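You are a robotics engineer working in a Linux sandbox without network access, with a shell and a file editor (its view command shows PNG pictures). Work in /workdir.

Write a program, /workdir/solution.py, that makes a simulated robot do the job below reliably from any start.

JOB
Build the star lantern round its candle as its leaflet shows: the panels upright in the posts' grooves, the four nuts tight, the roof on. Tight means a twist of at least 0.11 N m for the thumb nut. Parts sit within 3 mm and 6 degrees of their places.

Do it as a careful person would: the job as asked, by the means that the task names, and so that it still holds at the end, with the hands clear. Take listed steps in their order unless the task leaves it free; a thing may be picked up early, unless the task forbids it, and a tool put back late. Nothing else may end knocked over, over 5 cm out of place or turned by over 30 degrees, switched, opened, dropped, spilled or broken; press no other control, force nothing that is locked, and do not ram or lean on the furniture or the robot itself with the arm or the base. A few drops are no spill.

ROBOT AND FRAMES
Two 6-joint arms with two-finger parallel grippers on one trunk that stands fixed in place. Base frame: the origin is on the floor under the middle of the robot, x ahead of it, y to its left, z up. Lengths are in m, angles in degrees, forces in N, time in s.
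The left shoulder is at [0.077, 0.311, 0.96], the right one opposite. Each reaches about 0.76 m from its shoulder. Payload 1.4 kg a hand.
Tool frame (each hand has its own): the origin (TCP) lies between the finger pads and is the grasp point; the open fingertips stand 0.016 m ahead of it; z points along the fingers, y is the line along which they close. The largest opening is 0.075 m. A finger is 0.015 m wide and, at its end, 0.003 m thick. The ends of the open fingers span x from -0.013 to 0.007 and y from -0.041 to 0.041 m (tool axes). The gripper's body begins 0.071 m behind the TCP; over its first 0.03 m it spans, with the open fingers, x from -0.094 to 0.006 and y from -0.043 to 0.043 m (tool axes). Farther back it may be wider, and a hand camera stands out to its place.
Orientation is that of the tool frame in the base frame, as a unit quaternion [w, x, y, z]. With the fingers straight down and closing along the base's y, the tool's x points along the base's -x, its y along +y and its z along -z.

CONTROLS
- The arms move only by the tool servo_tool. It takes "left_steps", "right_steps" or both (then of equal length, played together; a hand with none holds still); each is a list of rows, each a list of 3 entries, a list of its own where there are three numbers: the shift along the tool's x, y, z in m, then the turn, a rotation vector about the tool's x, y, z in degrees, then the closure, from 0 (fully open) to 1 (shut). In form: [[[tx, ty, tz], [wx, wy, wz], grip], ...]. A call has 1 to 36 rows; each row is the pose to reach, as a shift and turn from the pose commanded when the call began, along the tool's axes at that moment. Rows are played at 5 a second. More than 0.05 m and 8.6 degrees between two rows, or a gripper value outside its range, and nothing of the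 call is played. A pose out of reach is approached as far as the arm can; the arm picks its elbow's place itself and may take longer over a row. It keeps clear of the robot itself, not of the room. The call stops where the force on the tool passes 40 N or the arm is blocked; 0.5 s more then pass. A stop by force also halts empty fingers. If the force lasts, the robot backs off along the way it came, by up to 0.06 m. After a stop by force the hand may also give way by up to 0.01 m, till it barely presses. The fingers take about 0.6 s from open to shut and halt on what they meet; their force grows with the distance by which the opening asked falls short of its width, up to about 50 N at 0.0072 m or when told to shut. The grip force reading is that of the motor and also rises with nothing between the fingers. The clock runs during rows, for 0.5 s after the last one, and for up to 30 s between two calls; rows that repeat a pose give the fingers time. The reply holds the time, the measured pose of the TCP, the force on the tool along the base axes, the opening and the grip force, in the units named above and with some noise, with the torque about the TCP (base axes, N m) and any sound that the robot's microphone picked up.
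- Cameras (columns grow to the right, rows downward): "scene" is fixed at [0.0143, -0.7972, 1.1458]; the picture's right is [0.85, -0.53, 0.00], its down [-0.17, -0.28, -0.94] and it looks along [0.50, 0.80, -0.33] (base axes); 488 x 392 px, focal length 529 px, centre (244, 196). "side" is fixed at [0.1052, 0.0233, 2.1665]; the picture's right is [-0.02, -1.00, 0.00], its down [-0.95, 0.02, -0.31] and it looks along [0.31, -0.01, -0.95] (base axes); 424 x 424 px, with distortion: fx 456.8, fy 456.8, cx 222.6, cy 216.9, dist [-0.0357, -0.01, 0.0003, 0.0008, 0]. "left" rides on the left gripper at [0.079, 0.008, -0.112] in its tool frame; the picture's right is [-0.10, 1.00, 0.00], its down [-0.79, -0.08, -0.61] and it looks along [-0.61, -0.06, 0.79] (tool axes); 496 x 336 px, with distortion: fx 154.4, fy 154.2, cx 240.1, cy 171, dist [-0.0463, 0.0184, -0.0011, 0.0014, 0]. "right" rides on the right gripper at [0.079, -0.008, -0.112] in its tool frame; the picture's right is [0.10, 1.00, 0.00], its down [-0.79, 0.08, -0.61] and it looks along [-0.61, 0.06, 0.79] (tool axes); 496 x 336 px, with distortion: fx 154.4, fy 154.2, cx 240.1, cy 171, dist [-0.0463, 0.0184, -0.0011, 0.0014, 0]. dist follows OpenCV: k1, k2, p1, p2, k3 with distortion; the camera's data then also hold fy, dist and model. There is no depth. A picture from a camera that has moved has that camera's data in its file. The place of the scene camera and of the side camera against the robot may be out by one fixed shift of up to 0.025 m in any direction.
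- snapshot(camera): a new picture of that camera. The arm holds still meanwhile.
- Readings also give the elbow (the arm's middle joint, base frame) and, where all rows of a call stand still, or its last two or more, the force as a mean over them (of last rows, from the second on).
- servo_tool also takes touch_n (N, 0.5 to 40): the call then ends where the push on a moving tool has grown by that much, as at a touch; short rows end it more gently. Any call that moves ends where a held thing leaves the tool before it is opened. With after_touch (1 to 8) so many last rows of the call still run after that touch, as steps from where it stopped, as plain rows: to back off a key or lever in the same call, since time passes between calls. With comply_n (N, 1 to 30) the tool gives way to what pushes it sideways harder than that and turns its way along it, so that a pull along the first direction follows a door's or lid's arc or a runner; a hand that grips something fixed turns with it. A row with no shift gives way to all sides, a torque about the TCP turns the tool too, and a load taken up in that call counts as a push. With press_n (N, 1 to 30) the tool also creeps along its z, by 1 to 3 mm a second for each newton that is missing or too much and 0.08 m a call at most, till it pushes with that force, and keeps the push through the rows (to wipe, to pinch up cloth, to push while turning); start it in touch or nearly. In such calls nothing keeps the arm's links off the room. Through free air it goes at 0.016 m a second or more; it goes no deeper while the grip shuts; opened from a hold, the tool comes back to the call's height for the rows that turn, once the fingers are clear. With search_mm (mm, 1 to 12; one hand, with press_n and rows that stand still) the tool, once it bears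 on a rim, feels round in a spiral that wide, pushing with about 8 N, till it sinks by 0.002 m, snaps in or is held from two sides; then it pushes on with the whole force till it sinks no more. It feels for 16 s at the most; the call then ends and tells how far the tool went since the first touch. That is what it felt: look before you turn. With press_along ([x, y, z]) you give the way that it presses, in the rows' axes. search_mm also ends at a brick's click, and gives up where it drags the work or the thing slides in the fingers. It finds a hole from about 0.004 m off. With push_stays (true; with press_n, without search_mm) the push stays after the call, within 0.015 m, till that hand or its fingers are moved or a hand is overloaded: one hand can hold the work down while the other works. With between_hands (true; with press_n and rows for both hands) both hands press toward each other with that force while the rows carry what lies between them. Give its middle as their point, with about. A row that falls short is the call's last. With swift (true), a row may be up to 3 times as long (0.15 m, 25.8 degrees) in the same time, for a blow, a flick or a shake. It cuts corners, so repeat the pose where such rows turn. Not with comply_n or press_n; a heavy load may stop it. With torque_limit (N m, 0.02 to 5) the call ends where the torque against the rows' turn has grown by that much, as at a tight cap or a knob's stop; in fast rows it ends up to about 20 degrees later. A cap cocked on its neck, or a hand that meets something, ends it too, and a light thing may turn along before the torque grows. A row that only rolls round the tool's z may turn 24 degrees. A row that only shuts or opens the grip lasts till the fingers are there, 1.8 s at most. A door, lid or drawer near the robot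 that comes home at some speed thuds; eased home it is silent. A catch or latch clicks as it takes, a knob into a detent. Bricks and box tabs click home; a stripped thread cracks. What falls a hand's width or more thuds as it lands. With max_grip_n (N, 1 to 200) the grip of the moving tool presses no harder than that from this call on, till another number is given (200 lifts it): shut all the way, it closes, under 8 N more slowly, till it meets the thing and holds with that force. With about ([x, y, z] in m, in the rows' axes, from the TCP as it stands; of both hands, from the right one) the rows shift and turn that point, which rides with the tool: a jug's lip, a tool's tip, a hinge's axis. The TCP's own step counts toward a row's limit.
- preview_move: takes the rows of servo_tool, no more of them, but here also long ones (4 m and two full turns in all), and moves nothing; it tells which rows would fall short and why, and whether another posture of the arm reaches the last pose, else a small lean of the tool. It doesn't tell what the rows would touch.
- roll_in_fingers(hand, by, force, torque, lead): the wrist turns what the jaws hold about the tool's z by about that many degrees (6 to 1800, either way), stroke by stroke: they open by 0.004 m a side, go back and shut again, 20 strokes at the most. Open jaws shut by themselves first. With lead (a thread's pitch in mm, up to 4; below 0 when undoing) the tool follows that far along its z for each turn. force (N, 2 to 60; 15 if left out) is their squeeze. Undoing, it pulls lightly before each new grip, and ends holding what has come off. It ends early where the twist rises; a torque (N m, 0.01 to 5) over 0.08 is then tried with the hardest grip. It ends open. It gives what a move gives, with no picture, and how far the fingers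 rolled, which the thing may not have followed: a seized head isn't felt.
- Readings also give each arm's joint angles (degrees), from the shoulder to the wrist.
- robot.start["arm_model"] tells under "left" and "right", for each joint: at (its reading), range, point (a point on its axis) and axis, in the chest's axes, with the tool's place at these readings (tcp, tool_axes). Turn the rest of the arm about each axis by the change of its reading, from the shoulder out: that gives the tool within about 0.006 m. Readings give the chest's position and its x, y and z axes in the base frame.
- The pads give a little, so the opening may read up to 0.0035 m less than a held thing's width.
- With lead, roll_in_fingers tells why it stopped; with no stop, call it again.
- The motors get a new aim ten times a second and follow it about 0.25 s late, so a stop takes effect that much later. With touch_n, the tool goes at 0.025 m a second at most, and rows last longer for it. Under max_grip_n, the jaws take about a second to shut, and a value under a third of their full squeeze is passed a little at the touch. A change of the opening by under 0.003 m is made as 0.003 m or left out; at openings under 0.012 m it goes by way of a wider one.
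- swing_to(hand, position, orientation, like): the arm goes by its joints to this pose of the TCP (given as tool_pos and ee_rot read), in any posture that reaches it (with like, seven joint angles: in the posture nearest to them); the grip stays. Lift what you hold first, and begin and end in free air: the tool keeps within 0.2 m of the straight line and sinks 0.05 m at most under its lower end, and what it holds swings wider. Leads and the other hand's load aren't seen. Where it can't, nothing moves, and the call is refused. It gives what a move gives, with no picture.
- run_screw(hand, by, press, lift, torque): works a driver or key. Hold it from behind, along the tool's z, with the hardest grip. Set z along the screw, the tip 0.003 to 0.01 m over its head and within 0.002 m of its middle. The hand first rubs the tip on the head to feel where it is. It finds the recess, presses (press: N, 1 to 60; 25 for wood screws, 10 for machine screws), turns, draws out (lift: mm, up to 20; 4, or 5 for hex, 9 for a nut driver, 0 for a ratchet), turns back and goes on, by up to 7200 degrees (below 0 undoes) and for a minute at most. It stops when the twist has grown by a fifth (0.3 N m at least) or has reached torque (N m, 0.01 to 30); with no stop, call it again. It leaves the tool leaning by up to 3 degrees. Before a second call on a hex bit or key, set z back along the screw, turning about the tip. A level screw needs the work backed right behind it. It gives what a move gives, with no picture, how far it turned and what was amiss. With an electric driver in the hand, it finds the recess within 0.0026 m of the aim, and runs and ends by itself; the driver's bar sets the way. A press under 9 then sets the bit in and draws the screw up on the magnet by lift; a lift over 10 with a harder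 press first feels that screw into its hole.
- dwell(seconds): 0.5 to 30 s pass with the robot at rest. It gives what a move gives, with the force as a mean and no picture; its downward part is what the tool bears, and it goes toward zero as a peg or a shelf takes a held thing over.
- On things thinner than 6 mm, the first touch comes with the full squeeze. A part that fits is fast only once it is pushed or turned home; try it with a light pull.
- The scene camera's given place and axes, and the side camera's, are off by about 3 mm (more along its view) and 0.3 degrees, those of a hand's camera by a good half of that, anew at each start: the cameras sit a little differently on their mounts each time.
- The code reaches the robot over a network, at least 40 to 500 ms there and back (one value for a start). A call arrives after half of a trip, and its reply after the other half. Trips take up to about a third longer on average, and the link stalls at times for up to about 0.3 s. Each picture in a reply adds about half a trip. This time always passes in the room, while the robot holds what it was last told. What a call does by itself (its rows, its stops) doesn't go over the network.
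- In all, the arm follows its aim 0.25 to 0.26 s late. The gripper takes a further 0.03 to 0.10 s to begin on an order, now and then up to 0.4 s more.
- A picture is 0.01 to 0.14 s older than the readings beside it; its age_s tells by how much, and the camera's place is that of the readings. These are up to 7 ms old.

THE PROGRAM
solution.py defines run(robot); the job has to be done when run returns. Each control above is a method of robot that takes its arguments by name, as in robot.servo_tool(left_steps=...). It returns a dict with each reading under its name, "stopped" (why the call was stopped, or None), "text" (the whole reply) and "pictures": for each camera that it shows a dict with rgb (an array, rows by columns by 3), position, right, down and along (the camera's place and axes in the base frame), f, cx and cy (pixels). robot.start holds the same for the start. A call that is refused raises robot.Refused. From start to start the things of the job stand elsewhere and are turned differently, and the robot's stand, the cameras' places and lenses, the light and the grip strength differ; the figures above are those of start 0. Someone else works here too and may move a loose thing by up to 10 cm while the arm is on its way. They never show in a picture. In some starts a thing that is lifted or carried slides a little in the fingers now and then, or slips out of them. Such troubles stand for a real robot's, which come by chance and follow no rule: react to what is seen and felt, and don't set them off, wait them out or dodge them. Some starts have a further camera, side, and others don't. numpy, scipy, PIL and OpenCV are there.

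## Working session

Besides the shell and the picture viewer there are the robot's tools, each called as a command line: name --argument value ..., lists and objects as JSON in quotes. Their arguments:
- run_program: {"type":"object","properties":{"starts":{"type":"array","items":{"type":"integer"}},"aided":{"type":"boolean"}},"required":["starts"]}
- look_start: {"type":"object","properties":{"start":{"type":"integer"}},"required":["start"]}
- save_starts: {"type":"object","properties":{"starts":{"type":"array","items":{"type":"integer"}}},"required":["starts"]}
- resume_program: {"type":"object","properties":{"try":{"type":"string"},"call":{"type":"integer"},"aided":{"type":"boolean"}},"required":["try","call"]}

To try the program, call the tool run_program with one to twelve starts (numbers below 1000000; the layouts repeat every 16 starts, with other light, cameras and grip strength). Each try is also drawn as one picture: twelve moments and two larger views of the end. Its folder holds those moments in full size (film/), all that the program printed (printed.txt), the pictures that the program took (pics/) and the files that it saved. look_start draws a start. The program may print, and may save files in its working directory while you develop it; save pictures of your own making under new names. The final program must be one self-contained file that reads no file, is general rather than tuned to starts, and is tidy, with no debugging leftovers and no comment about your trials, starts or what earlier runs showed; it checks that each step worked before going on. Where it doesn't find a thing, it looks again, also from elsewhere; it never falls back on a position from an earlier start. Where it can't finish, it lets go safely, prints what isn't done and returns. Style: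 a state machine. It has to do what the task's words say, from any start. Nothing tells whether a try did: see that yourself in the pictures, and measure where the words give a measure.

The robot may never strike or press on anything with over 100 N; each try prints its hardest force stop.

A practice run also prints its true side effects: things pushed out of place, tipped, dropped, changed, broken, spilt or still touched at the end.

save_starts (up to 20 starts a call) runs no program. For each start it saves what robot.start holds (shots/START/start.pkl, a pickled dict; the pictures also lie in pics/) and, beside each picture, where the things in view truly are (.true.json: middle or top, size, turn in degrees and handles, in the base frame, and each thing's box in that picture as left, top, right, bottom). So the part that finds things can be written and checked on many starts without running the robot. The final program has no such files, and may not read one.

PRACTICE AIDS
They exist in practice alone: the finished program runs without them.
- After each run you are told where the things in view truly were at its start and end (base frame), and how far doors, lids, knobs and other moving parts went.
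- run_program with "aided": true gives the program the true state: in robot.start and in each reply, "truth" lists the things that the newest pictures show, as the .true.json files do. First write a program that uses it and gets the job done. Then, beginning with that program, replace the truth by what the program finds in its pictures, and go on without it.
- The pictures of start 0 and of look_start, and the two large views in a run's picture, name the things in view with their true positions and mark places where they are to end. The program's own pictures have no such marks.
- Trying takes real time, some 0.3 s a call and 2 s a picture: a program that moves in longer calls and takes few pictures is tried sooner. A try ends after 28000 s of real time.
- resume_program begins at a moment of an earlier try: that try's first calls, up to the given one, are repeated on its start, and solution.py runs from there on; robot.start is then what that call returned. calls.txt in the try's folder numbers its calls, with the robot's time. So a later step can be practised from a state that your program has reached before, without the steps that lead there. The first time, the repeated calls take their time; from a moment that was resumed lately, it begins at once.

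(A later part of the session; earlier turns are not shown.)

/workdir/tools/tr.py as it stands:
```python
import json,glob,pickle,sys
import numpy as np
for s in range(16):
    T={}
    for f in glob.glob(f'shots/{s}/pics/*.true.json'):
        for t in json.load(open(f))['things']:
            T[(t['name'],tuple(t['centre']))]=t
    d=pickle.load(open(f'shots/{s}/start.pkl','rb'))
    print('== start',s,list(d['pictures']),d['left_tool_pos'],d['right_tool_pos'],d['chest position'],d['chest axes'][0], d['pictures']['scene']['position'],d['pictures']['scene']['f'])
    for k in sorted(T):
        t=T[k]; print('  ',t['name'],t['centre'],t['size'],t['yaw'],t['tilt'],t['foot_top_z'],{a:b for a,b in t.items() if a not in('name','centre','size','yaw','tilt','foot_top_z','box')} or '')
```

View /workdir/view/sc0.png

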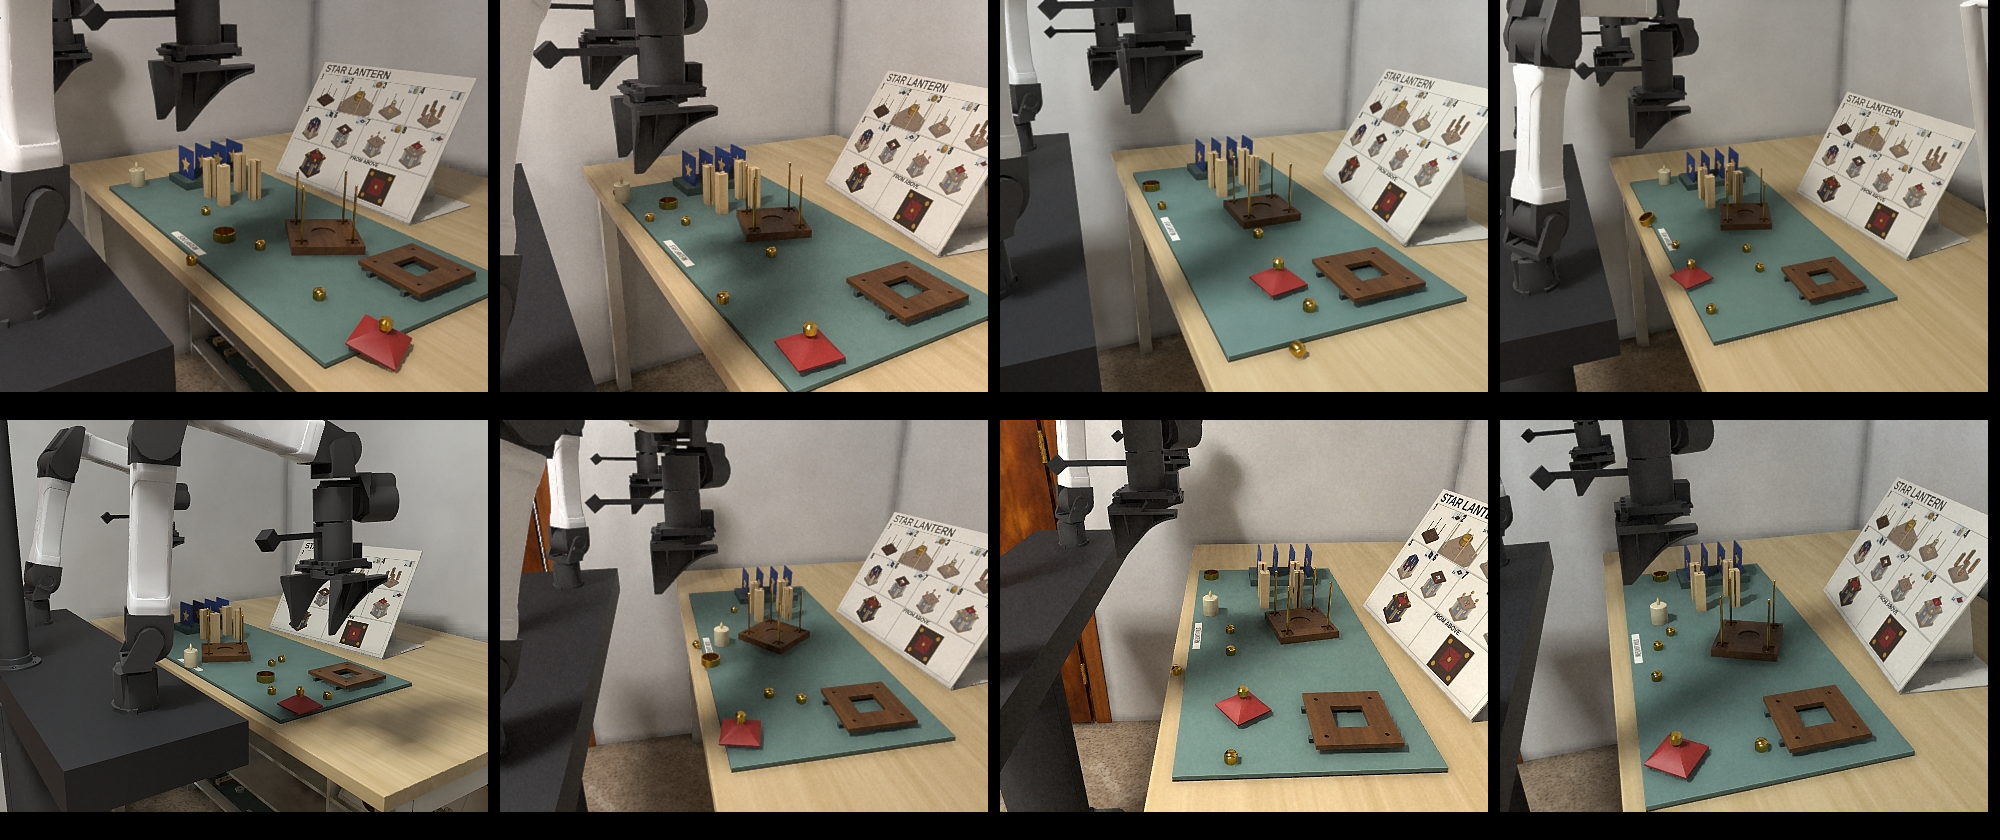

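View /workdir/view/sc1.png

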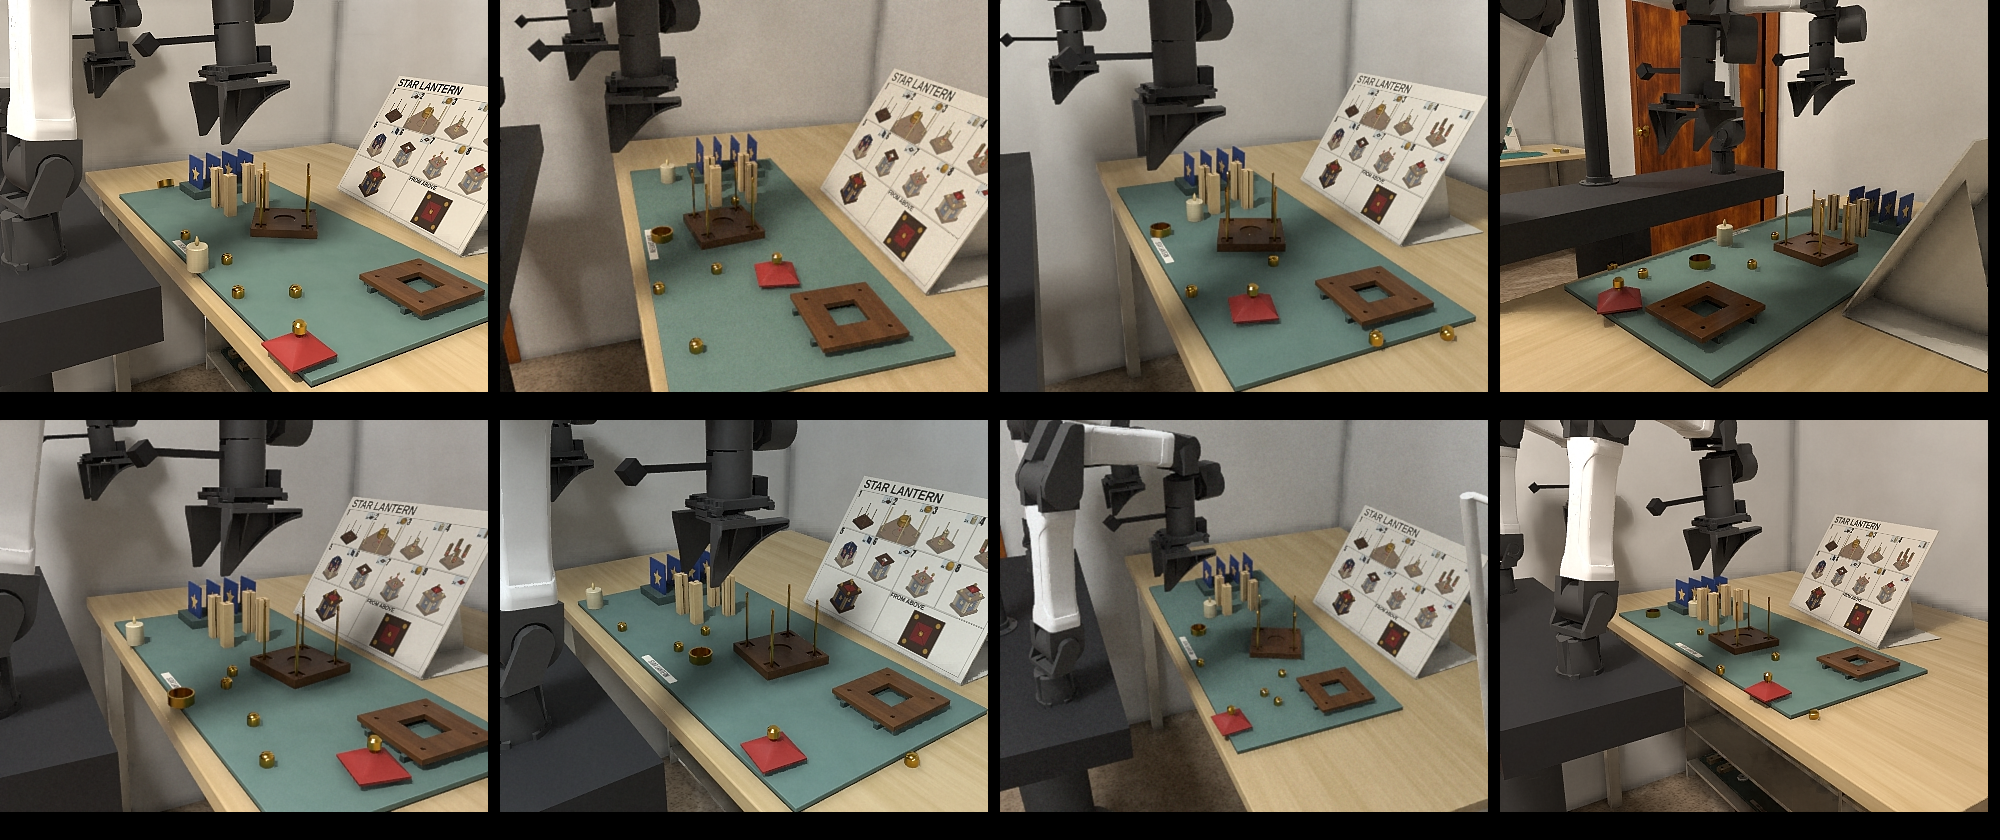

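```bash
cd /workdir; python3 tools/tr.py | tail -n +86 | grep -v -e "star panel" -e "grooved post" | sed -e 's/\[0.018, 0.018, 0.016\]//; s/\[0.12, 0.12, 0.116\]//; s/\[0.12, 0.12, 0.008\]//;s/\[0.062, 0.062, 0.044\]//;s/\[0.04, 0.04, 0.016\]//;s/\[0.034, 0.034, 0.04\]//'
```

```text
== start 5 ['scene', 'right', 'left', 'side'] [0.2161, 0.5119, 1.0107] [0.2701, -0.0379, 0.9721] [0.0002, -0.0, 0.96] [1.0, 0.0, 0.0] [ 0.2775 -0.7227  1.2   ] 426.1
   battery candle [0.401, 0.133, 0.769]  63.0 0 [0.749, 0.789] 
   candle cup [0.365, 0.05, 0.757]  -27.0 0 [0.749, 0.765] 
   lantern base [0.526, 0.139, 0.807]  -142.0 0 [0.749, 0.865] 
   lantern roof [0.381, -0.195, 0.771]  75.0 0 [0.749, 0.793] 
   thumb nut [0.343, 0.143, 0.751]  -126.0 35 [0.738, 0.765] 
   thumb nut [0.463, 0.319, 0.757]  -124.0 0 [0.749, 0.765] 
   thumb nut [0.505, -0.122, 0.757]  -153.0 0 [0.749, 0.765] 
   top frame [0.605, -0.17, 0.762]  -90.0 0 [0.758, 0.766] 
== start 6 ['scene', 'right', 'left', 'side'] [0.241, 0.4894, 0.971] [0.266, -0.0625, 0.9718] [-0.0001, 0.0, 0.9599] [1.0, 0.0, 0.0] [ 0.4348 -0.799   1.21  ] 459.7
   battery candle [0.394, 0.119, 0.769]  -48.0 0 [0.749, 0.789] 
   candle cup [0.39, 0.339, 0.757]  -138.0 0 [0.749, 0.765] 
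   lantern base [0.58, 0.039, 0.807]  -169.0 0 [0.749, 0.865] 
   lantern roof [0.451, -0.232, 0.771]  33.0 0 [0.749, 0.793] 
   thumb nut [0.338, -0.105, 0.748]  176.0 0 [0.74, 0.756] 
   thumb nut [0.431, -0.336, 0.757]  117.0 0 [0.749, 0.765] 
   thumb nut [0.435, -0.058, 0.757]  45.0 0 [0.749, 0.765] 
   top frame [0.605, -0.27, 0.762]  -90.0 0 [0.758, 0.766] 
== start 7 ['scene', 'right', 'left', 'side'] [0.2478, 0.479, 0.9723] [0.3186, -0.0966, 0.9718] [0.0001, -0.0001, 0.9599] [1.0, 0.0, 0.0] [ 0.3072 -0.7367  1.2154] 477.1
   battery candle [0.379, 0.152, 0.769]  -154.0 0 [0.749, 0.789] 
   candle cup [0.412, 0.388, 0.757]  -145.0 0 [0.749, 0.765] 
   lantern base [0.529, 0.013, 0.807]  154.0 0 [0.749, 0.865] 
   lantern roof [0.35, -0.256, 0.771]  51.0 0 [0.749, 0.793] 
   thumb nut [0.347, -0.058, 0.757]  122.0 0 [0.749, 0.765] 
   thumb nut [0.363, 0.043, 0.757]  -114.0 0 [0.749, 0.765] 
   thumb nut [0.463, -0.266, 0.757]  29.0 0 [0.749, 0.765] 
   top frame [0.553, -0.236, 0.762]  -91.0 0 [0.758, 0.766] 
== start 8 ['scene', 'right', 'left', 'side'] [0.2956, 0.4083, 0.9702] [0.3197, -0.2269, 0.9721] [-0.0001, 0.0001, 0.9601] [1.0, 0.0, 0.0] [ 0.0158 -0.8871  1.1152] 519.0
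   battery candle [0.299, -0.203, 0.769]  55.0 0 [0.749, 0.789] 
   candle cup [0.411, 0.253, 0.756]  21.0 27 [0.737, 0.775] 
   lantern base [0.517, -0.112, 0.807]  146.0 0 [0.749, 0.865] 
   lantern roof [0.31, -0.468, 0.771]  2.0 0 [0.749, 0.793] 
   thumb nut [0.314, -0.311, 0.757]  -134.0 0 [0.749, 0.765] 
   thumb nut [0.33, -0.076, 0.757]  100.0 0 [0.749, 0.765] 
   thumb nut [0.386, -0.347, 0.757]  -116.0 0 [0.749, 0.765] 
   top frame [0.547, -0.422, 0.762]  -90.0 0 [0.758, 0.766] 
== start 9 ['scene', 'right', 'left', 'side'] [0.2452, 0.481, 0.9716] [0.3209, -0.0921, 0.9718] [-0.0001, -0.0001, 0.9602] [1.0, 0.0, 0.0] [ 0.2966 -0.8216  1.1996] 500.0
   battery candle [0.438, 0.251, 0.769]  114.0 0 [0.749, 0.789] 
   candle cup [0.385, -0.02, 0.757]  -132.0 0 [0.749, 0.765] 
   lantern base [0.498, -0.019, 0.807]  95.0 0 [0.749, 0.865] 
   lantern roof [0.538, -0.2, 0.771]  -101.0 0 [0.749, 0.793] 
   thumb nut [0.386, -0.326, 0.757]  -59.0 0 [0.749, 0.765] 
   thumb nut [0.453, -0.156, 0.757]  114.0 0 [0.749, 0.765] 
   thumb nut [0.553, 0.091, 0.757]  -18.0 0 [0.749, 0.765] 
   top frame [0.594, -0.327, 0.762]  -91.0 0 [0.758, 0.766] 
== start 10 ['scene', 'right', 'left', 'side'] [0.2322, 0.4929, 0.9712] [0.3187, -0.0974, 0.9718] [-0.0, -0.0, 0.9599] [1.0, 0.0, 0.0] [ 0.1894 -0.7639  1.1573] 510.0
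   battery candle [0.46, 0.17, 0.769]  63.0 0 [0.749, 0.789] 
   candle cup [0.377, 0.124, 0.757]  14.0 0 [0.749, 0.765] 
   lantern base [0.527, 0.039, 0.807]  -112.0 0 [0.749, 0.865] 
   lantern roof [0.433, -0.194, 0.771]  -14.0 0 [0.749, 0.793] 
   thumb nut [0.368, -0.114, 0.757]  3.0 0 [0.749, 0.765] 
   thumb nut [0.521, -0.072, 0.757]  77.0 0 [0.749, 0.765] 
   thumb nut [0.551, -0.315, 0.757]  147.0 0 [0.749, 0.765] 
   top frame [0.605, -0.229, 0.762]  -89.0 0 [0.758, 0.766] 
== start 11 ['scene', 'right', 'left', 'side'] [0.2768, 0.3631, 1.0254] [0.2725, -0.0066, 0.9721] [0.0002, -0.0003, 0.96] [1.0, 0.0, 0.0] [ 0.8648 -0.4948  1.0715] 426.3
   battery candle [0.254, 0.115, 0.769]  35.0 0 [0.749, 0.789] 
   candle cup [0.307, -0.001, 0.757]  33.0 0 [0.749, 0.765] 
   lantern base [0.422, 0.205, 0.807]  -4.0 0 [0.749, 0.865] 
   lantern roof [0.339, -0.186, 0.771]  -120.0 0 [0.749, 0.793] 
   thumb nut [0.186, -0.11, 0.748]  36.0 0 [0.74, 0.756] 
   thumb nut [0.274, -0.102, 0.757]  -86.0 0 [0.749, 0.765] 
   thumb nut [0.384, 0.057, 0.757]  -141.0 0 [0.749, 0.765] 
   top frame [0.455, -0.12, 0.762]  -90.0 0 [0.758, 0.766] 
== start 12 ['scene', 'right', 'left', 'side'] [0.2857, 0.4292, 1.0165] [0.3261, -0.222, 0.9721] [-0.0, -0.0002, 0.9601] [1.0, 0.0, 0.0] [ 0.1035 -0.8259  1.1093] 528.3
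   battery candle [0.304, 0.129, 0.769]  -39.0 0 [0.749, 0.789] 
   candle cup [0.305, -0.152, 0.757]  130.0 0 [0.749, 0.765] 
   lantern base [0.524, -0.116, 0.807]  -170.0 0 [0.749, 0.865] 
   lantern roof [0.447, -0.413, 0.771]  169.0 0 [0.749, 0.793] 
   thumb nut [0.345, -0.35, 0.757]  34.0 0 [0.749, 0.765] 
   thumb nut [0.372, -0.255, 0.757]  106.0 0 [0.749, 0.765] 
   thumb nut [0.385, -0.13, 0.757]  -70.0 0 [0.749, 0.765] 
   top frame [0.555, -0.376, 0.762]  -89.0 0 [0.758, 0.766] 
== start 13 ['scene', 'right', 'left', 'side'] [0.2932, 0.4116, 0.9707] [0.3105, -0.2438, 0.9722] [-0.0, -0.0, 0.9598] [1.0, 0.0, 0.0] [ 0.0021 -0.8106  1.1986] 534.9
   battery candle [0.326, 0.243, 0.769]  -149.0 0 [0.749, 0.789] 
   candle cup [0.392, -0.094, 0.757]  -30.0 0 [0.749, 0.765] 
   lantern base [0.509, -0.164, 0.807]  -96.0 0 [0.749, 0.865] 
   lantern roof [0.338, -0.373, 0.771]  82.0 0 [0.749, 0.793] 
   thumb nut [0.328, 0.099, 0.757]  89.0 0 [0.749, 0.765] 
   thumb nut [0.452, -0.006, 0.757]  -85.0 0 [0.749, 0.765] 
   thumb nut [0.482, -0.473, 0.748]  29.0 0 [0.74, 0.756] 
   top frame [0.555, -0.37, 0.762]  -90.0 0 [0.758, 0.766] 
== start 14 ['scene', 'right', 'left', 'side'] [0.2797, 0.4349, 0.9695] [0.2878, -0.1697, 0.9964] [0.0001, -0.0, 0.96] [1.0, 0.0, 0.0] [ 0.0981 -1.1301  1.4396] 538.5
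   battery candle [0.462, 0.083, 0.769]  -104.0 0 [0.749, 0.789] 
   candle cup [0.406, 0.006, 0.757]  -148.0 0 [0.749, 0.765] 
   lantern base [0.561, -0.124, 0.807]  65.0 0 [0.749, 0.865] 
   lantern roof [0.362, -0.362, 0.771]  93.0 0 [0.749, 0.793] 
   thumb nut [0.366, -0.139, 0.757]  58.0 0 [0.749, 0.765] 
   thumb nut [0.458, -0.296, 0.757]  -81.0 0 [0.749, 0.765] 
   thumb nut [0.472, -0.334, 0.757]  144.0 0 [0.749, 0.765] 
   top frame [0.597, -0.344, 0.762]  -90.0 0 [0.758, 0.766] 
== start 15 ['scene', 'right', 'left', 'side'] [0.2774, 0.4382, 0.9691] [0.3388, -0.1978, 0.972] [0.0, 0.0002, 0.9602] [1.0, 0.0, 0.0] [-0.1613 -1.0686  1.1853] 538.5
   battery candle [0.523, 0.196, 0.769]  -92.0 0 [0.749, 0.789] 
   candle cup [0.426, 0.256, 0.757]  138.0 0 [0.749, 0.765] 
   lantern base [0.503, -0.072, 0.807]  -92.0 0 [0.749, 0.865] 
   lantern roof [0.381, -0.336, 0.771]  4.0 0 [0.749, 0.793] 
   thumb nut [0.403, -0.438, 0.748]  -123.0 90 [0.737, 0.76] 
   thumb nut [0.455, 0.044, 0.757]  167.0 0 [0.749, 0.765] 
   thumb nut [0.503, -0.197, 0.757]  156.0 0 [0.749, 0.765] 
   top frame [0.617, -0.326, 0.762]  -89.0 0 [0.758, 0.766] 
```

```bash
cd /workdir; python3 -c "
from PIL import Image
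a=Image.open('shots/13/pics/000_scene.png').convert('RGB').crop((290,40,488,280)).resize((990,1200),Image.LANCZOS)
b=Image.open('shots/13/pics/000_scene.png').convert('RGB').crop((120,110,360,310)).resize((1080,900),Image.LANCZOS)
W=Image.new('RGB',(2070,1200)); W.paste(a,(0,0)); W.paste(b,(990,0)); W.save('view/a.png')
"
```

```text
(no output)
```

View /workdir/view/a.png

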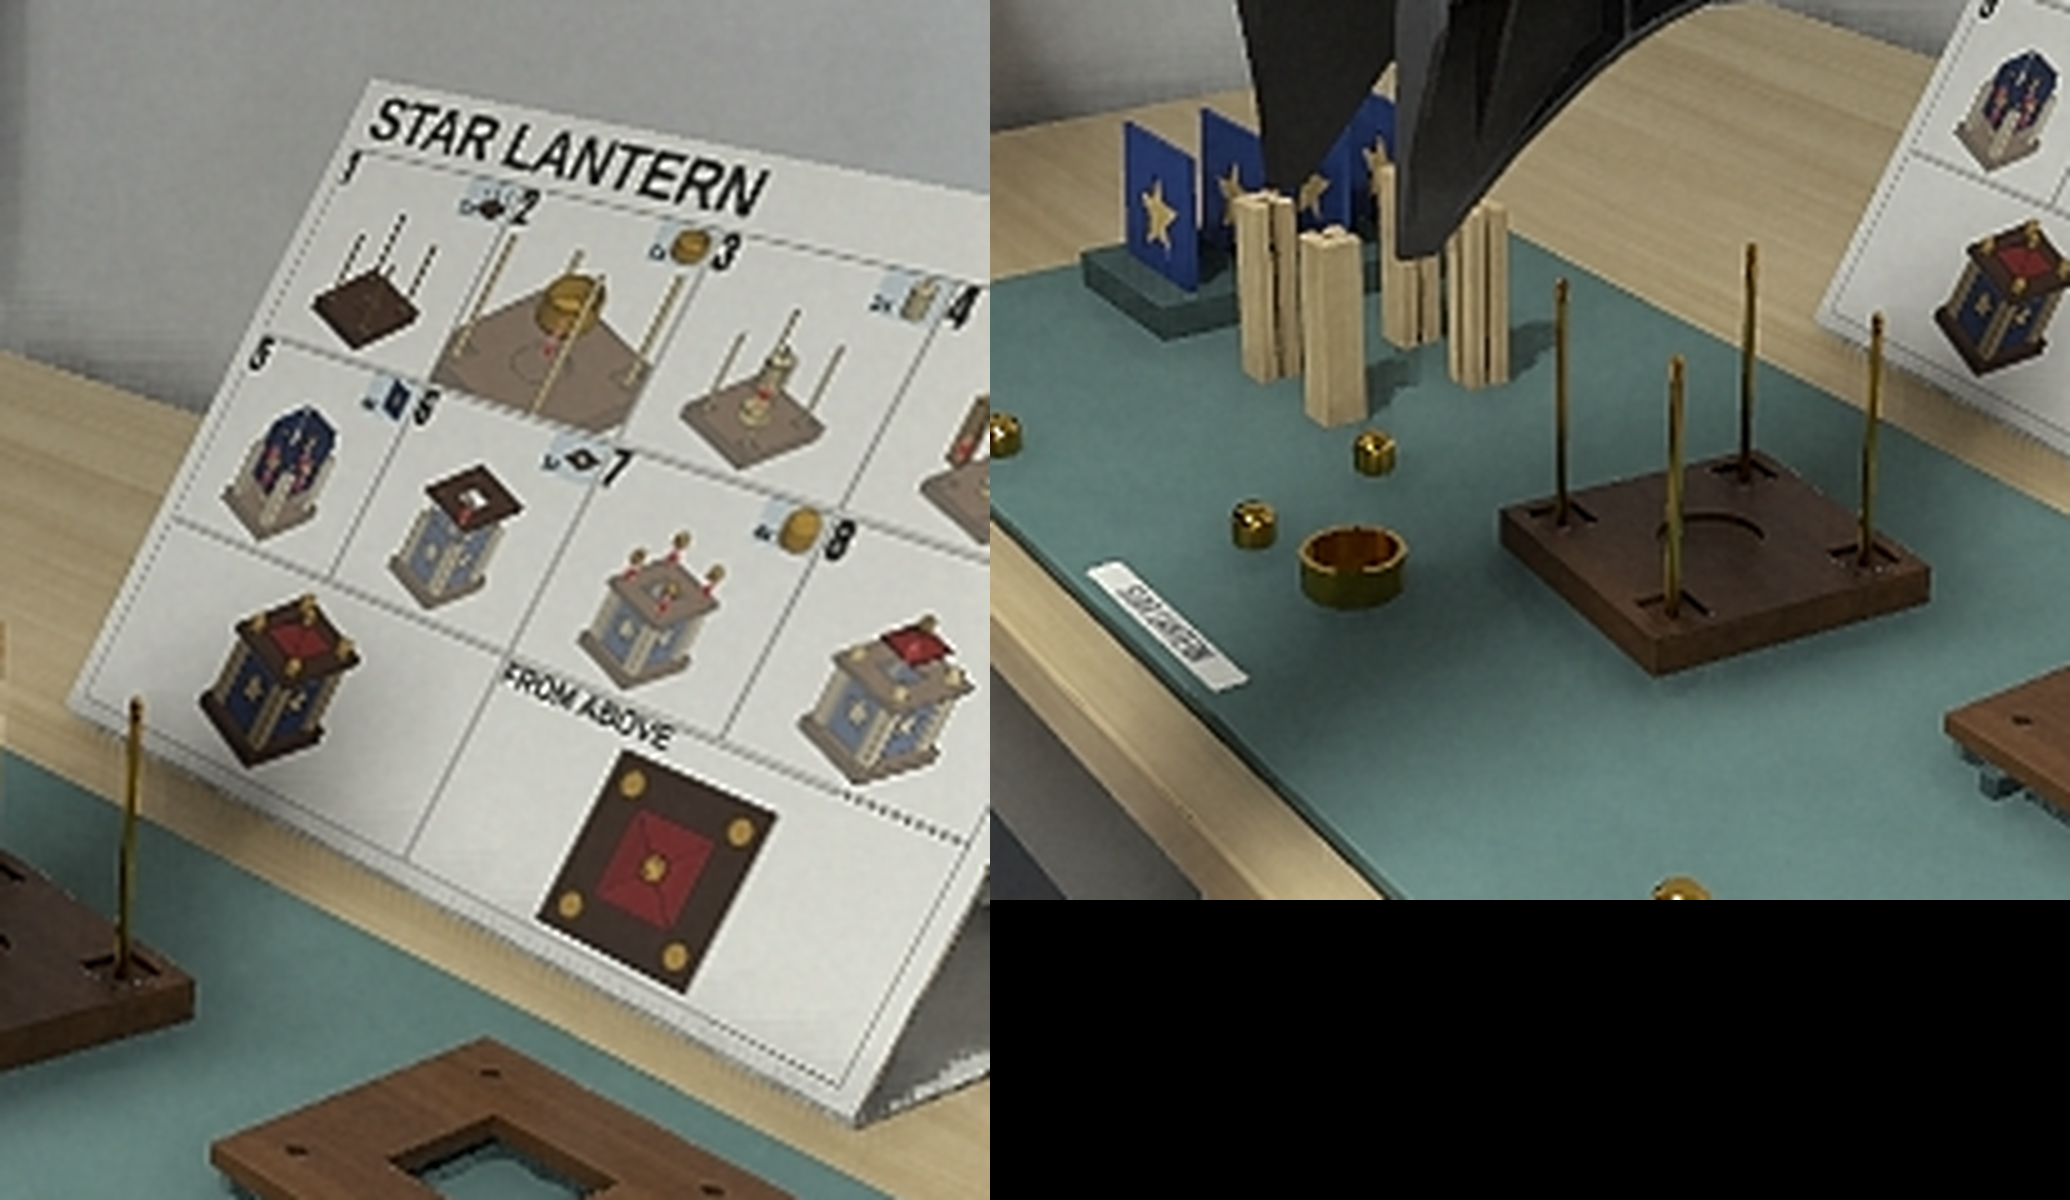

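look_start --start 2

```text
t: 0.0
left_tool_pos: [0.242, 0.4882, 0.9699]
left_ee_rot: [-0.003, -0.002, 1.0, 0.007]
left_contact_force: [-0.2, 0.9, -0.3]
left_moment: [-0.01, 0.02, 0.02]
left_finger_gap: 0.0749
left_grip_force: 0.1
left_joint angles: [-39.4, 4.6, 0.0, 102.2, 73.0, 90.8, -39.2]
left_elbow: [0.092, 0.3259, 1.223]
right_tool_pos: [0.2533, -0.1033, 1.0149]
right_ee_rot: [0.001, -0.002, 1.0, -0.001]
right_contact_force: [-0.1, -1.0, -0.4]
right_moment: [0.05, -0.01, 0.02]
right_finger_gap: 0.0749
right_grip_force: 0.0
right_joint angles: [39.7, 8.3, 0.0, 87.7, 84.0, 90.1, 39.5]
right_elbow: [0.1049, -0.263, 1.2211]
chest position: [0.0001, 0.0, 0.9602]
chest axes: [[1.0, 0.0, 0.0], [0.0, 1.0, 0.0], [0.0, 0.0, 1.0]]
pictures: runs/002_start2/pics/000_scene.png, runs/002_start2/pics/000_right.png, runs/002_start2/pics/000_left.png, runs/002_start2/pics/000_side.png
```

View /workdir/runs/002_start2/pics/000_side.png

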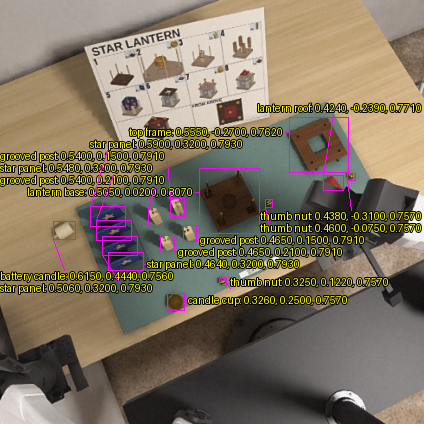

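```bash
cd /workdir; python3 -c "
from PIL import Image
ims=[Image.open(f'shots/{s}/pics/000_side.png').convert('RGB') for s in range(16)]
print([i.size for i in ims])
W=Image.new('RGB',(4*500,4*430))
for i in range(16):
    im=ims[i]; W.paste(im,((i%4)*500,(i//4)*430))
W.save(f'view/a.png')
import pickle
for s in range(16):
    d=pickle.load(open(f'shots/{s}/start.pkl','rb'))
    p=d['pictures']
    print(s,p['side']['position'],p['side']['f'],p['left']['f'],p['right']['f'],p['left']['cx'],p['left']['cy'],p['right']['cx'],p['right']['cy'],p['left']['dist'],p['right']['dist'],p['left']['rgb'].shape)
"
```

```text
[(424, 424), (424, 424), (424, 424), (424, 424), (424, 424), (424, 424), (424, 424), (424, 424), (424, 424), (424, 424), (424, 424), (424, 424), (424, 424), (424, 424), (424, 424), (424, 424)]
0 [0.1052 0.0233 2.1665] 456.8 154.4 154.4 240.1 171.0 240.1 171.0 [-0.0463  0.0184 -0.0011  0.0014  0.    ] [-0.0463  0.0184 -0.0011  0.0014  0.    ] (336, 496, 3)
1 [0.5693 0.1392 1.7902] 425.7 154.4 154.4 240.1 171.0 240.1 171.0 [-0.0463  0.0184 -0.0011  0.0014  0.    ] [-0.0463  0.0184 -0.0011  0.0014  0.    ] (336, 496, 3)
2 [0.2469 0.1535 1.8173] 407.6 154.4 154.4 240.1 171.0 240.1 171.0 [-0.0463  0.0184 -0.0011  0.0014  0.    ] [-0.0463  0.0184 -0.0011  0.0014  0.    ] (336, 496, 3)
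3 [ 0.2844 -0.1547  1.7815] 461.1 154.4 154.4 240.1 171.0 240.1 171.0 [-0.0463  0.0184 -0.0011  0.0014  0.    ] [-0.0463  0.0184 -0.0011  0.0014  0.    ] (336, 496, 3)
4 [0.2664 0.0446 1.8081] 426.4 154.4 154.4 240.1 171.0 240.1 171.0 [-0.0463  0.0184 -0.0011  0.0014  0.    ] [-0.0463  0.0184 -0.0011  0.0014  0.    ] (336, 496, 3)
5 [ 0.2006 -0.1926  2.1288] 522.4 154.4 154.4 240.1 171.0 240.1 171.0 [-0.0463  0.0184 -0.0011  0.0014  0.    ] [-0.0463  0.0184 -0.0011  0.0014  0.    ] (336, 496, 3)
6 [ 0.3359 -0.1008  1.8114] 436.3 154.4 154.4 240.1 171.0 240.1 171.0 [-0.0463  0.0184 -0.0011  0.0014  0.    ] [-0.0463  0.0184 -0.0011  0.0014  0.    ] (336, 496, 3)
7 [ 0.1981 -0.0951  1.7655] 454.4 154.4 154.4 240.1 171.0 240.1 171.0 [-0.0463  0.0184 -0.0011  0.0014  0.    ] [-0.0463  0.0184 -0.0011  0.0014  0.    ] (336, 496, 3)
8 [ 0.1048 -0.1918  2.1881] 495.7 154.4 154.4 240.1 171.0 240.1 171.0 [-0.0463  0.0184 -0.0011  0.0014  0.    ] [-0.0463  0.0184 -0.0011  0.0014  0.    ] (336, 496, 3)
9 [0.6231 0.1192 1.8536] 469.0 154.4 154.4 240.1 171.0 240.1 171.0 [-0.0463  0.0184 -0.0011  0.0014  0.    ] [-0.0463  0.0184 -0.0011  0.0014  0.    ] (336, 496, 3)
10 [0.3169 0.0969 1.8272] 451.0 154.4 154.4 240.1 171.0 240.1 171.0 [-0.0463  0.0184 -0.0011  0.0014  0.    ] [-0.0463  0.0184 -0.0011  0.0014  0.    ] (336, 496, 3)
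11 [0.01   0.2817 2.0602] 502.4 154.4 154.4 240.1 171.0 240.1 171.0 [-0.0463  0.0184 -0.0011  0.0014  0.    ] [-0.0463  0.0184 -0.0011  0.0014  0.    ] (336, 496, 3)
12 [0.6038 0.0247 1.8204] 331.5 154.4 154.4 240.1 171.0 240.1 171.0 [-0.0463  0.0184 -0.0011  0.0014  0.    ] [-0.0463  0.0184 -0.0011  0.0014  0.    ] (336, 496, 3)
13 [ 0.2697 -0.1698  1.8197] 464.3 154.4 154.4 240.1 171.0 240.1 171.0 [-0.0463  0.0184 -0.0011  0.0014  0.    ] [-0.0463  0.0184 -0.0011  0.0014  0.    ] (336, 496, 3)
14 [ 0.3098 -0.1572  1.8588] 319.1 154.4 154.4 240.1 171.0 240.1 171.0 [-0.0463  0.0184 -0.0011  0.0014  0.    ] [-0.0463  0.0184 -0.0011  0.0014  0.    ] (336, 496, 3)
15 [ 0.3019 -0.2267  1.797 ] 447.4 154.4 154.4 240.1 171.0 240.1 171.0 [-0.0463  0.0184 -0.0011  0.0014  0.    ] [-0.0463  0.0184 -0.0011  0.0014  0.    ] (336, 496, 3)
```

View /workdir/view/a.png

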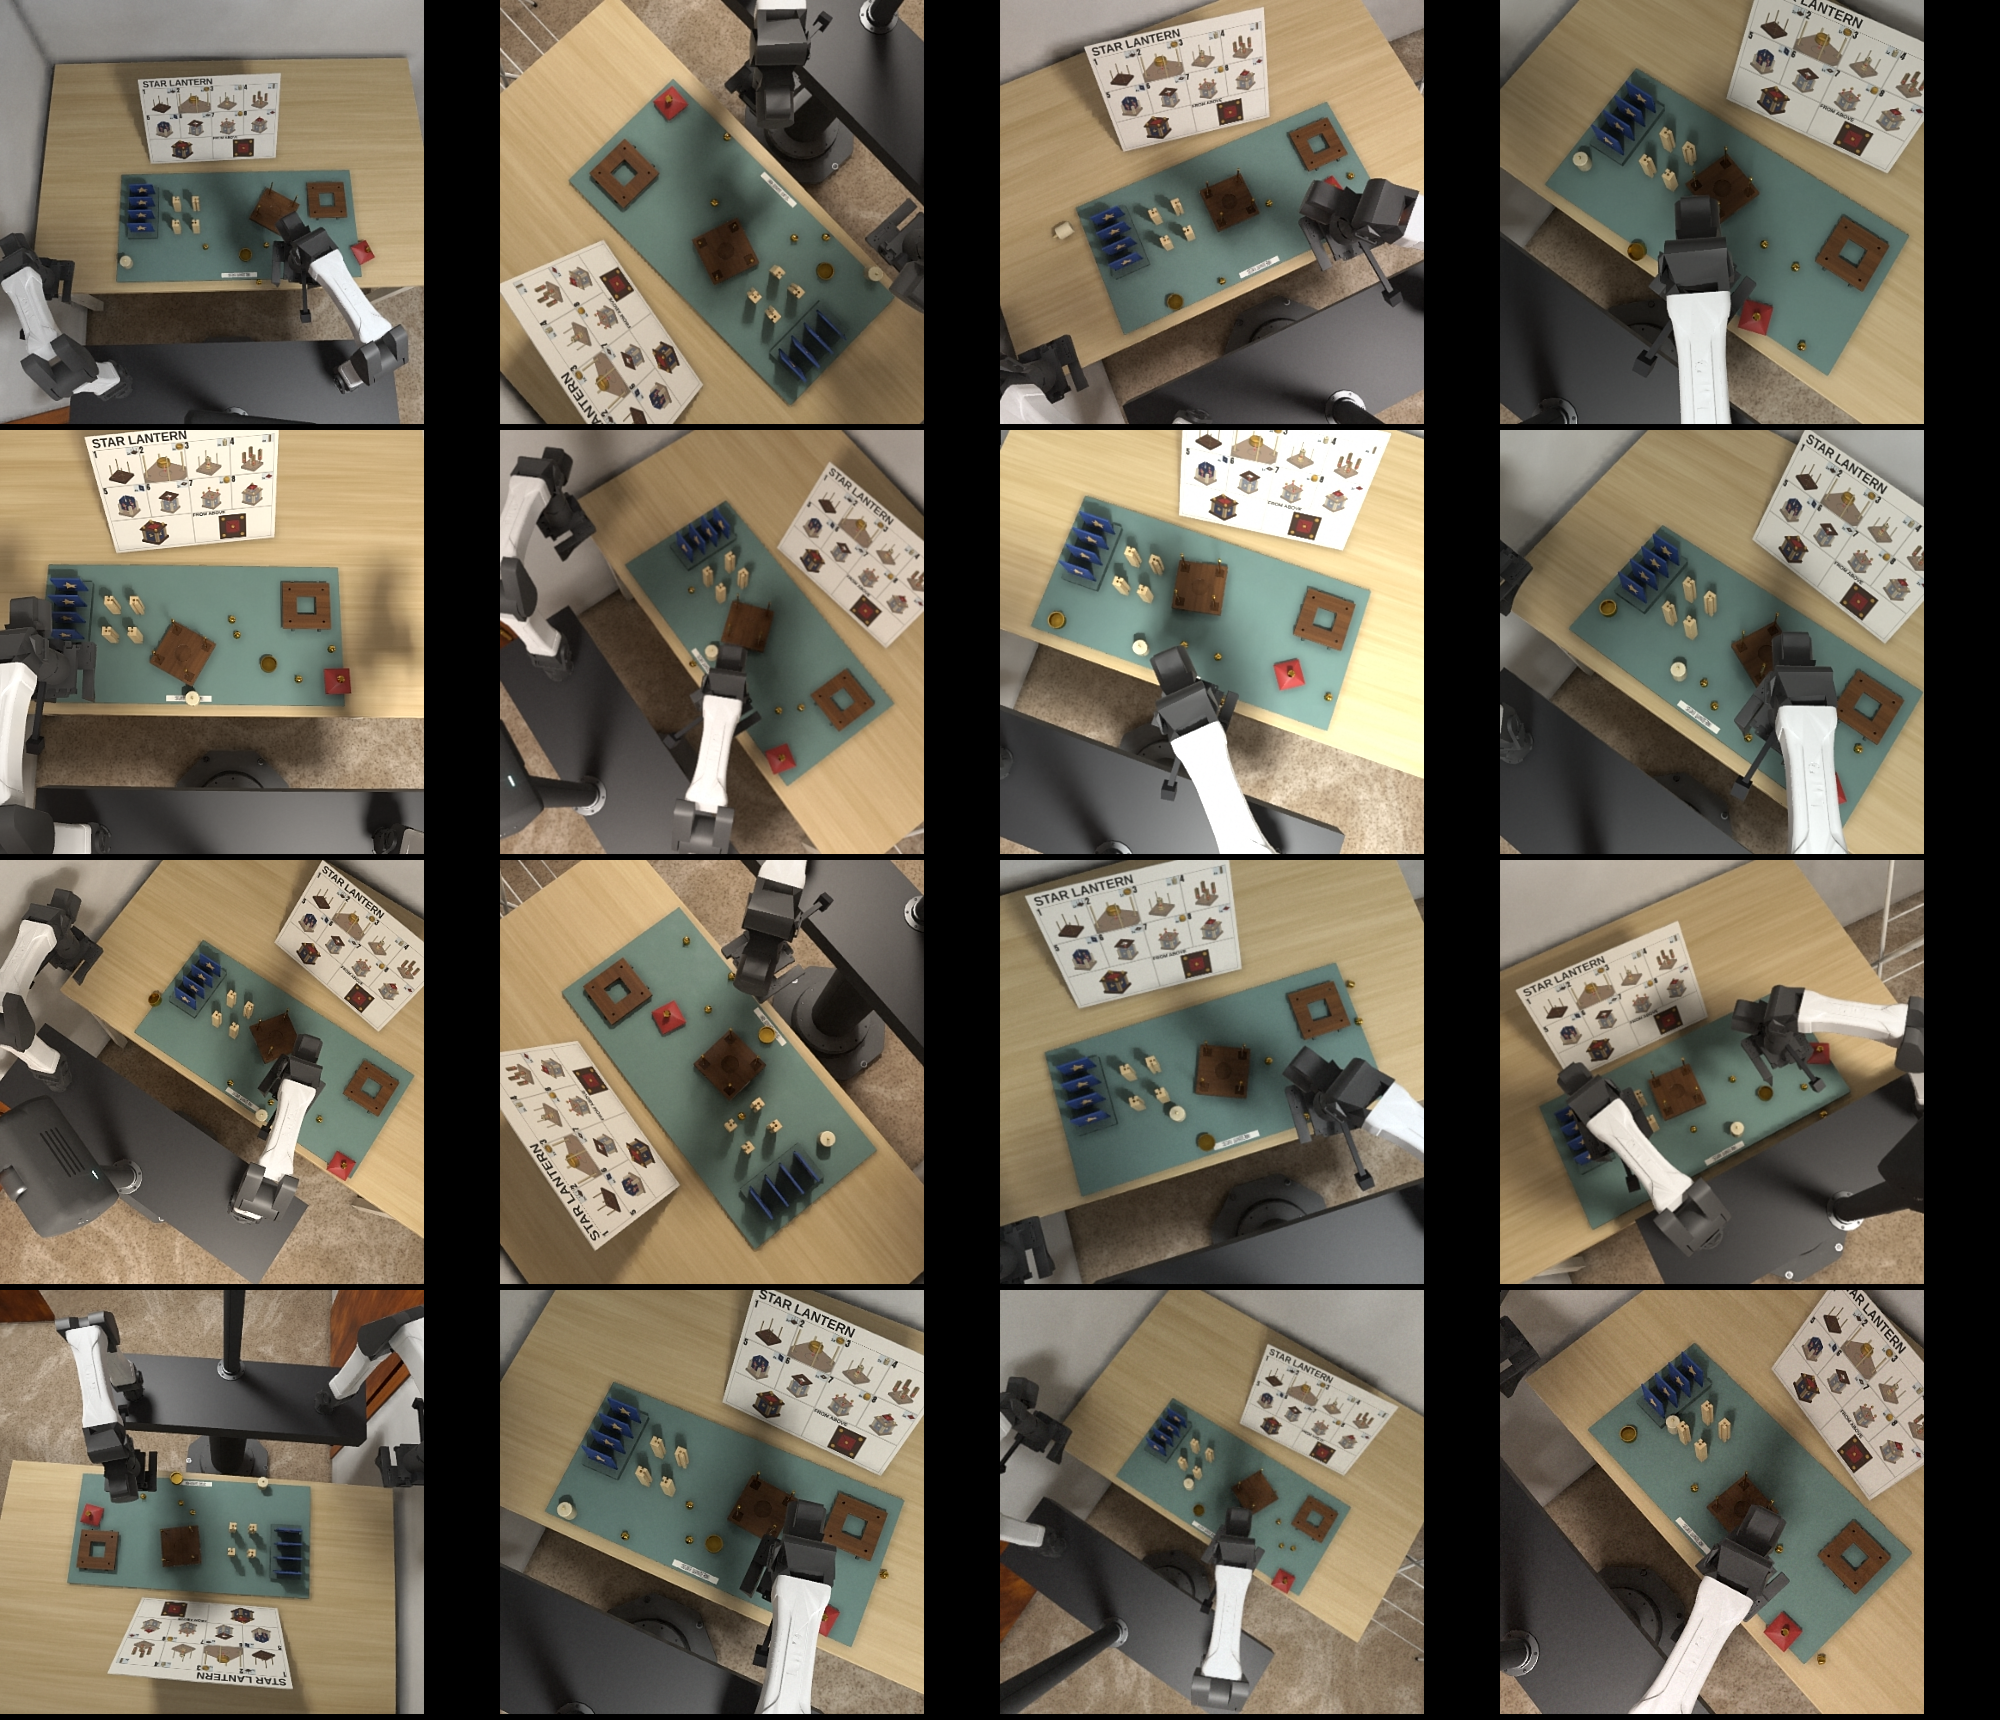

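```bash
cd /workdir; cat > tools/kin0.py <<'E'
import pickle,numpy as np
from scipy.spatial.transform import Rotation as Ro
np.set_printoptions(precision=4,suppress=True,linewidth=160)
for s in (0,1,4):
  d=pickle.load(open(f'shots/{s}/start.pkl','rb'))
  for h in ('left','right'):
    m=d['arm_model'][h]
    P=np.array(m['point']);A=np.array(m['axis']);at=np.radians(m['at']);tcp=np.array(m['tcp']);R=np.array(m['tool_axes']).T
    # bring to zero config
    for j in range(7):
        if np.linalg.norm(A[j])<.5: continue
        Q=Ro.from_rotvec(-A[j]/np.linalg.norm(A[j])*at[j]).as_matrix()
        for k in range(j+1,7):
            P[k]=P[j]+Q@(P[k]-P[j]);A[k]=Q@A[k]
        tcp=P[j]+Q@(tcp-P[j]);R=Q@R
    print(s,h);print(np.c_[P,A]);print(tcp,R.ravel())
E
python3 tools/kin0.py
```

```text
0 left
[[ 0.06    0.3    -0.0409  0.      0.     -1.    ]
 [ 0.08    0.3     0.     -0.0001  1.      0.    ]
 [ 0.08    0.3     0.      0.      0.      0.    ]
 [ 0.0799  0.3     0.264  -0.0001  1.      0.    ]
 [ 0.0199  0.3     0.509  -0.0001  1.     -0.    ]
 [-0.0196  0.3     0.583  -1.     -0.0002 -0.0002]
 [ 0.0199  0.2647  0.583  -0.0002  1.      0.0001]]
[0.064  0.1337 0.583 ] [ 1.     -0.0002  0.0002  0.0002 -0.0001 -1.      0.0001  1.     -0.0001]
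0 right
[[ 0.06   -0.3    -0.0409  0.      0.      1.    ]
 [ 0.08   -0.2999  0.     -0.      1.      0.    ]
 [ 0.08   -0.2999  0.      0.      0.      0.    ]
 [ 0.08   -0.3     0.264  -0.      1.      0.    ]
 [ 0.02   -0.2999  0.509  -0.      1.      0.    ]
 [-0.0195 -0.2999  0.5829  1.      0.     -0.    ]
 [ 0.02   -0.2646  0.583   0.      1.      0.0001]]
[ 0.064  -0.1336  0.583 ] [ 1.      0.      0.     -0.      0.0001  1.      0.     -1.      0.0001]
1 left
[[ 0.06    0.3    -0.0409  0.      0.     -1.    ]
 [ 0.08    0.3     0.     -0.0001  1.      0.    ]
 [ 0.08    0.3     0.      0.      0.      0.    ]
 [ 0.08    0.3     0.264  -0.0001  1.     -0.    ]
 [ 0.0201  0.2999  0.509  -0.0001  1.      0.    ]
 [-0.0195  0.3     0.583  -1.     -0.0001 -0.    ]
 [ 0.02    0.2647  0.583  -0.0002  1.      0.    ]]
[0.0641 0.1337 0.583 ] [ 1.     -0.0001  0.0002  0.0001 -0.     -1.      0.0001  1.     -0.    ]
1 right
[[ 0.06   -0.3    -0.0409  0.      0.      1.    ]
 [ 0.08   -0.3     0.     -0.      1.      0.    ]
 [ 0.08   -0.3     0.      0.      0.      0.    ]
 [ 0.08   -0.3     0.264  -0.      1.      0.    ]
 [ 0.0201 -0.3     0.509  -0.      1.     -0.    ]
 [-0.0194 -0.3     0.5829  1.      0.      0.    ]
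 [ 0.02   -0.2647  0.5829 -0.      1.      0.    ]]
[ 0.0641 -0.1338  0.5829] [ 1.  0. -0. -0.  0.  1.  0. -1.  0.]
4 left
[[ 0.06    0.3    -0.0409  0.      0.     -1.    ]
 [ 0.08    0.3    -0.     -0.      1.      0.    ]
 [ 0.08    0.3    -0.      0.      0.      0.    ]
 [ 0.0801  0.3     0.264  -0.      1.     -0.    ]
 [ 0.0201  0.3     0.5089 -0.      1.     -0.    ]
 [-0.0194  0.3     0.5828 -1.     -0.      0.0001]
 [ 0.0201  0.2646  0.5828 -0.0001  1.      0.    ]]
[0.0641 0.1337 0.5829] [ 1.      0.0001  0.0001  0.0001 -0.     -1.     -0.0001  1.     -0.    ]
4 right
[[ 0.06   -0.3    -0.0409  0.      0.      1.    ]
 [ 0.08   -0.3    -0.      0.      1.      0.    ]
 [ 0.08   -0.3    -0.      0.      0.      0.    ]
 [ 0.08   -0.3     0.264   0.      1.      0.    ]
 [ 0.0199 -0.2999  0.5089  0.      1.      0.    ]
 [-0.0196 -0.3     0.5829  1.     -0.      0.0001]
 [ 0.0199 -0.2647  0.5829  0.      1.      0.    ]]
[ 0.0639 -0.1338  0.583 ] [ 1.      0.0001  0.     -0.0001  0.      1.      0.     -1.      0.    ]
```

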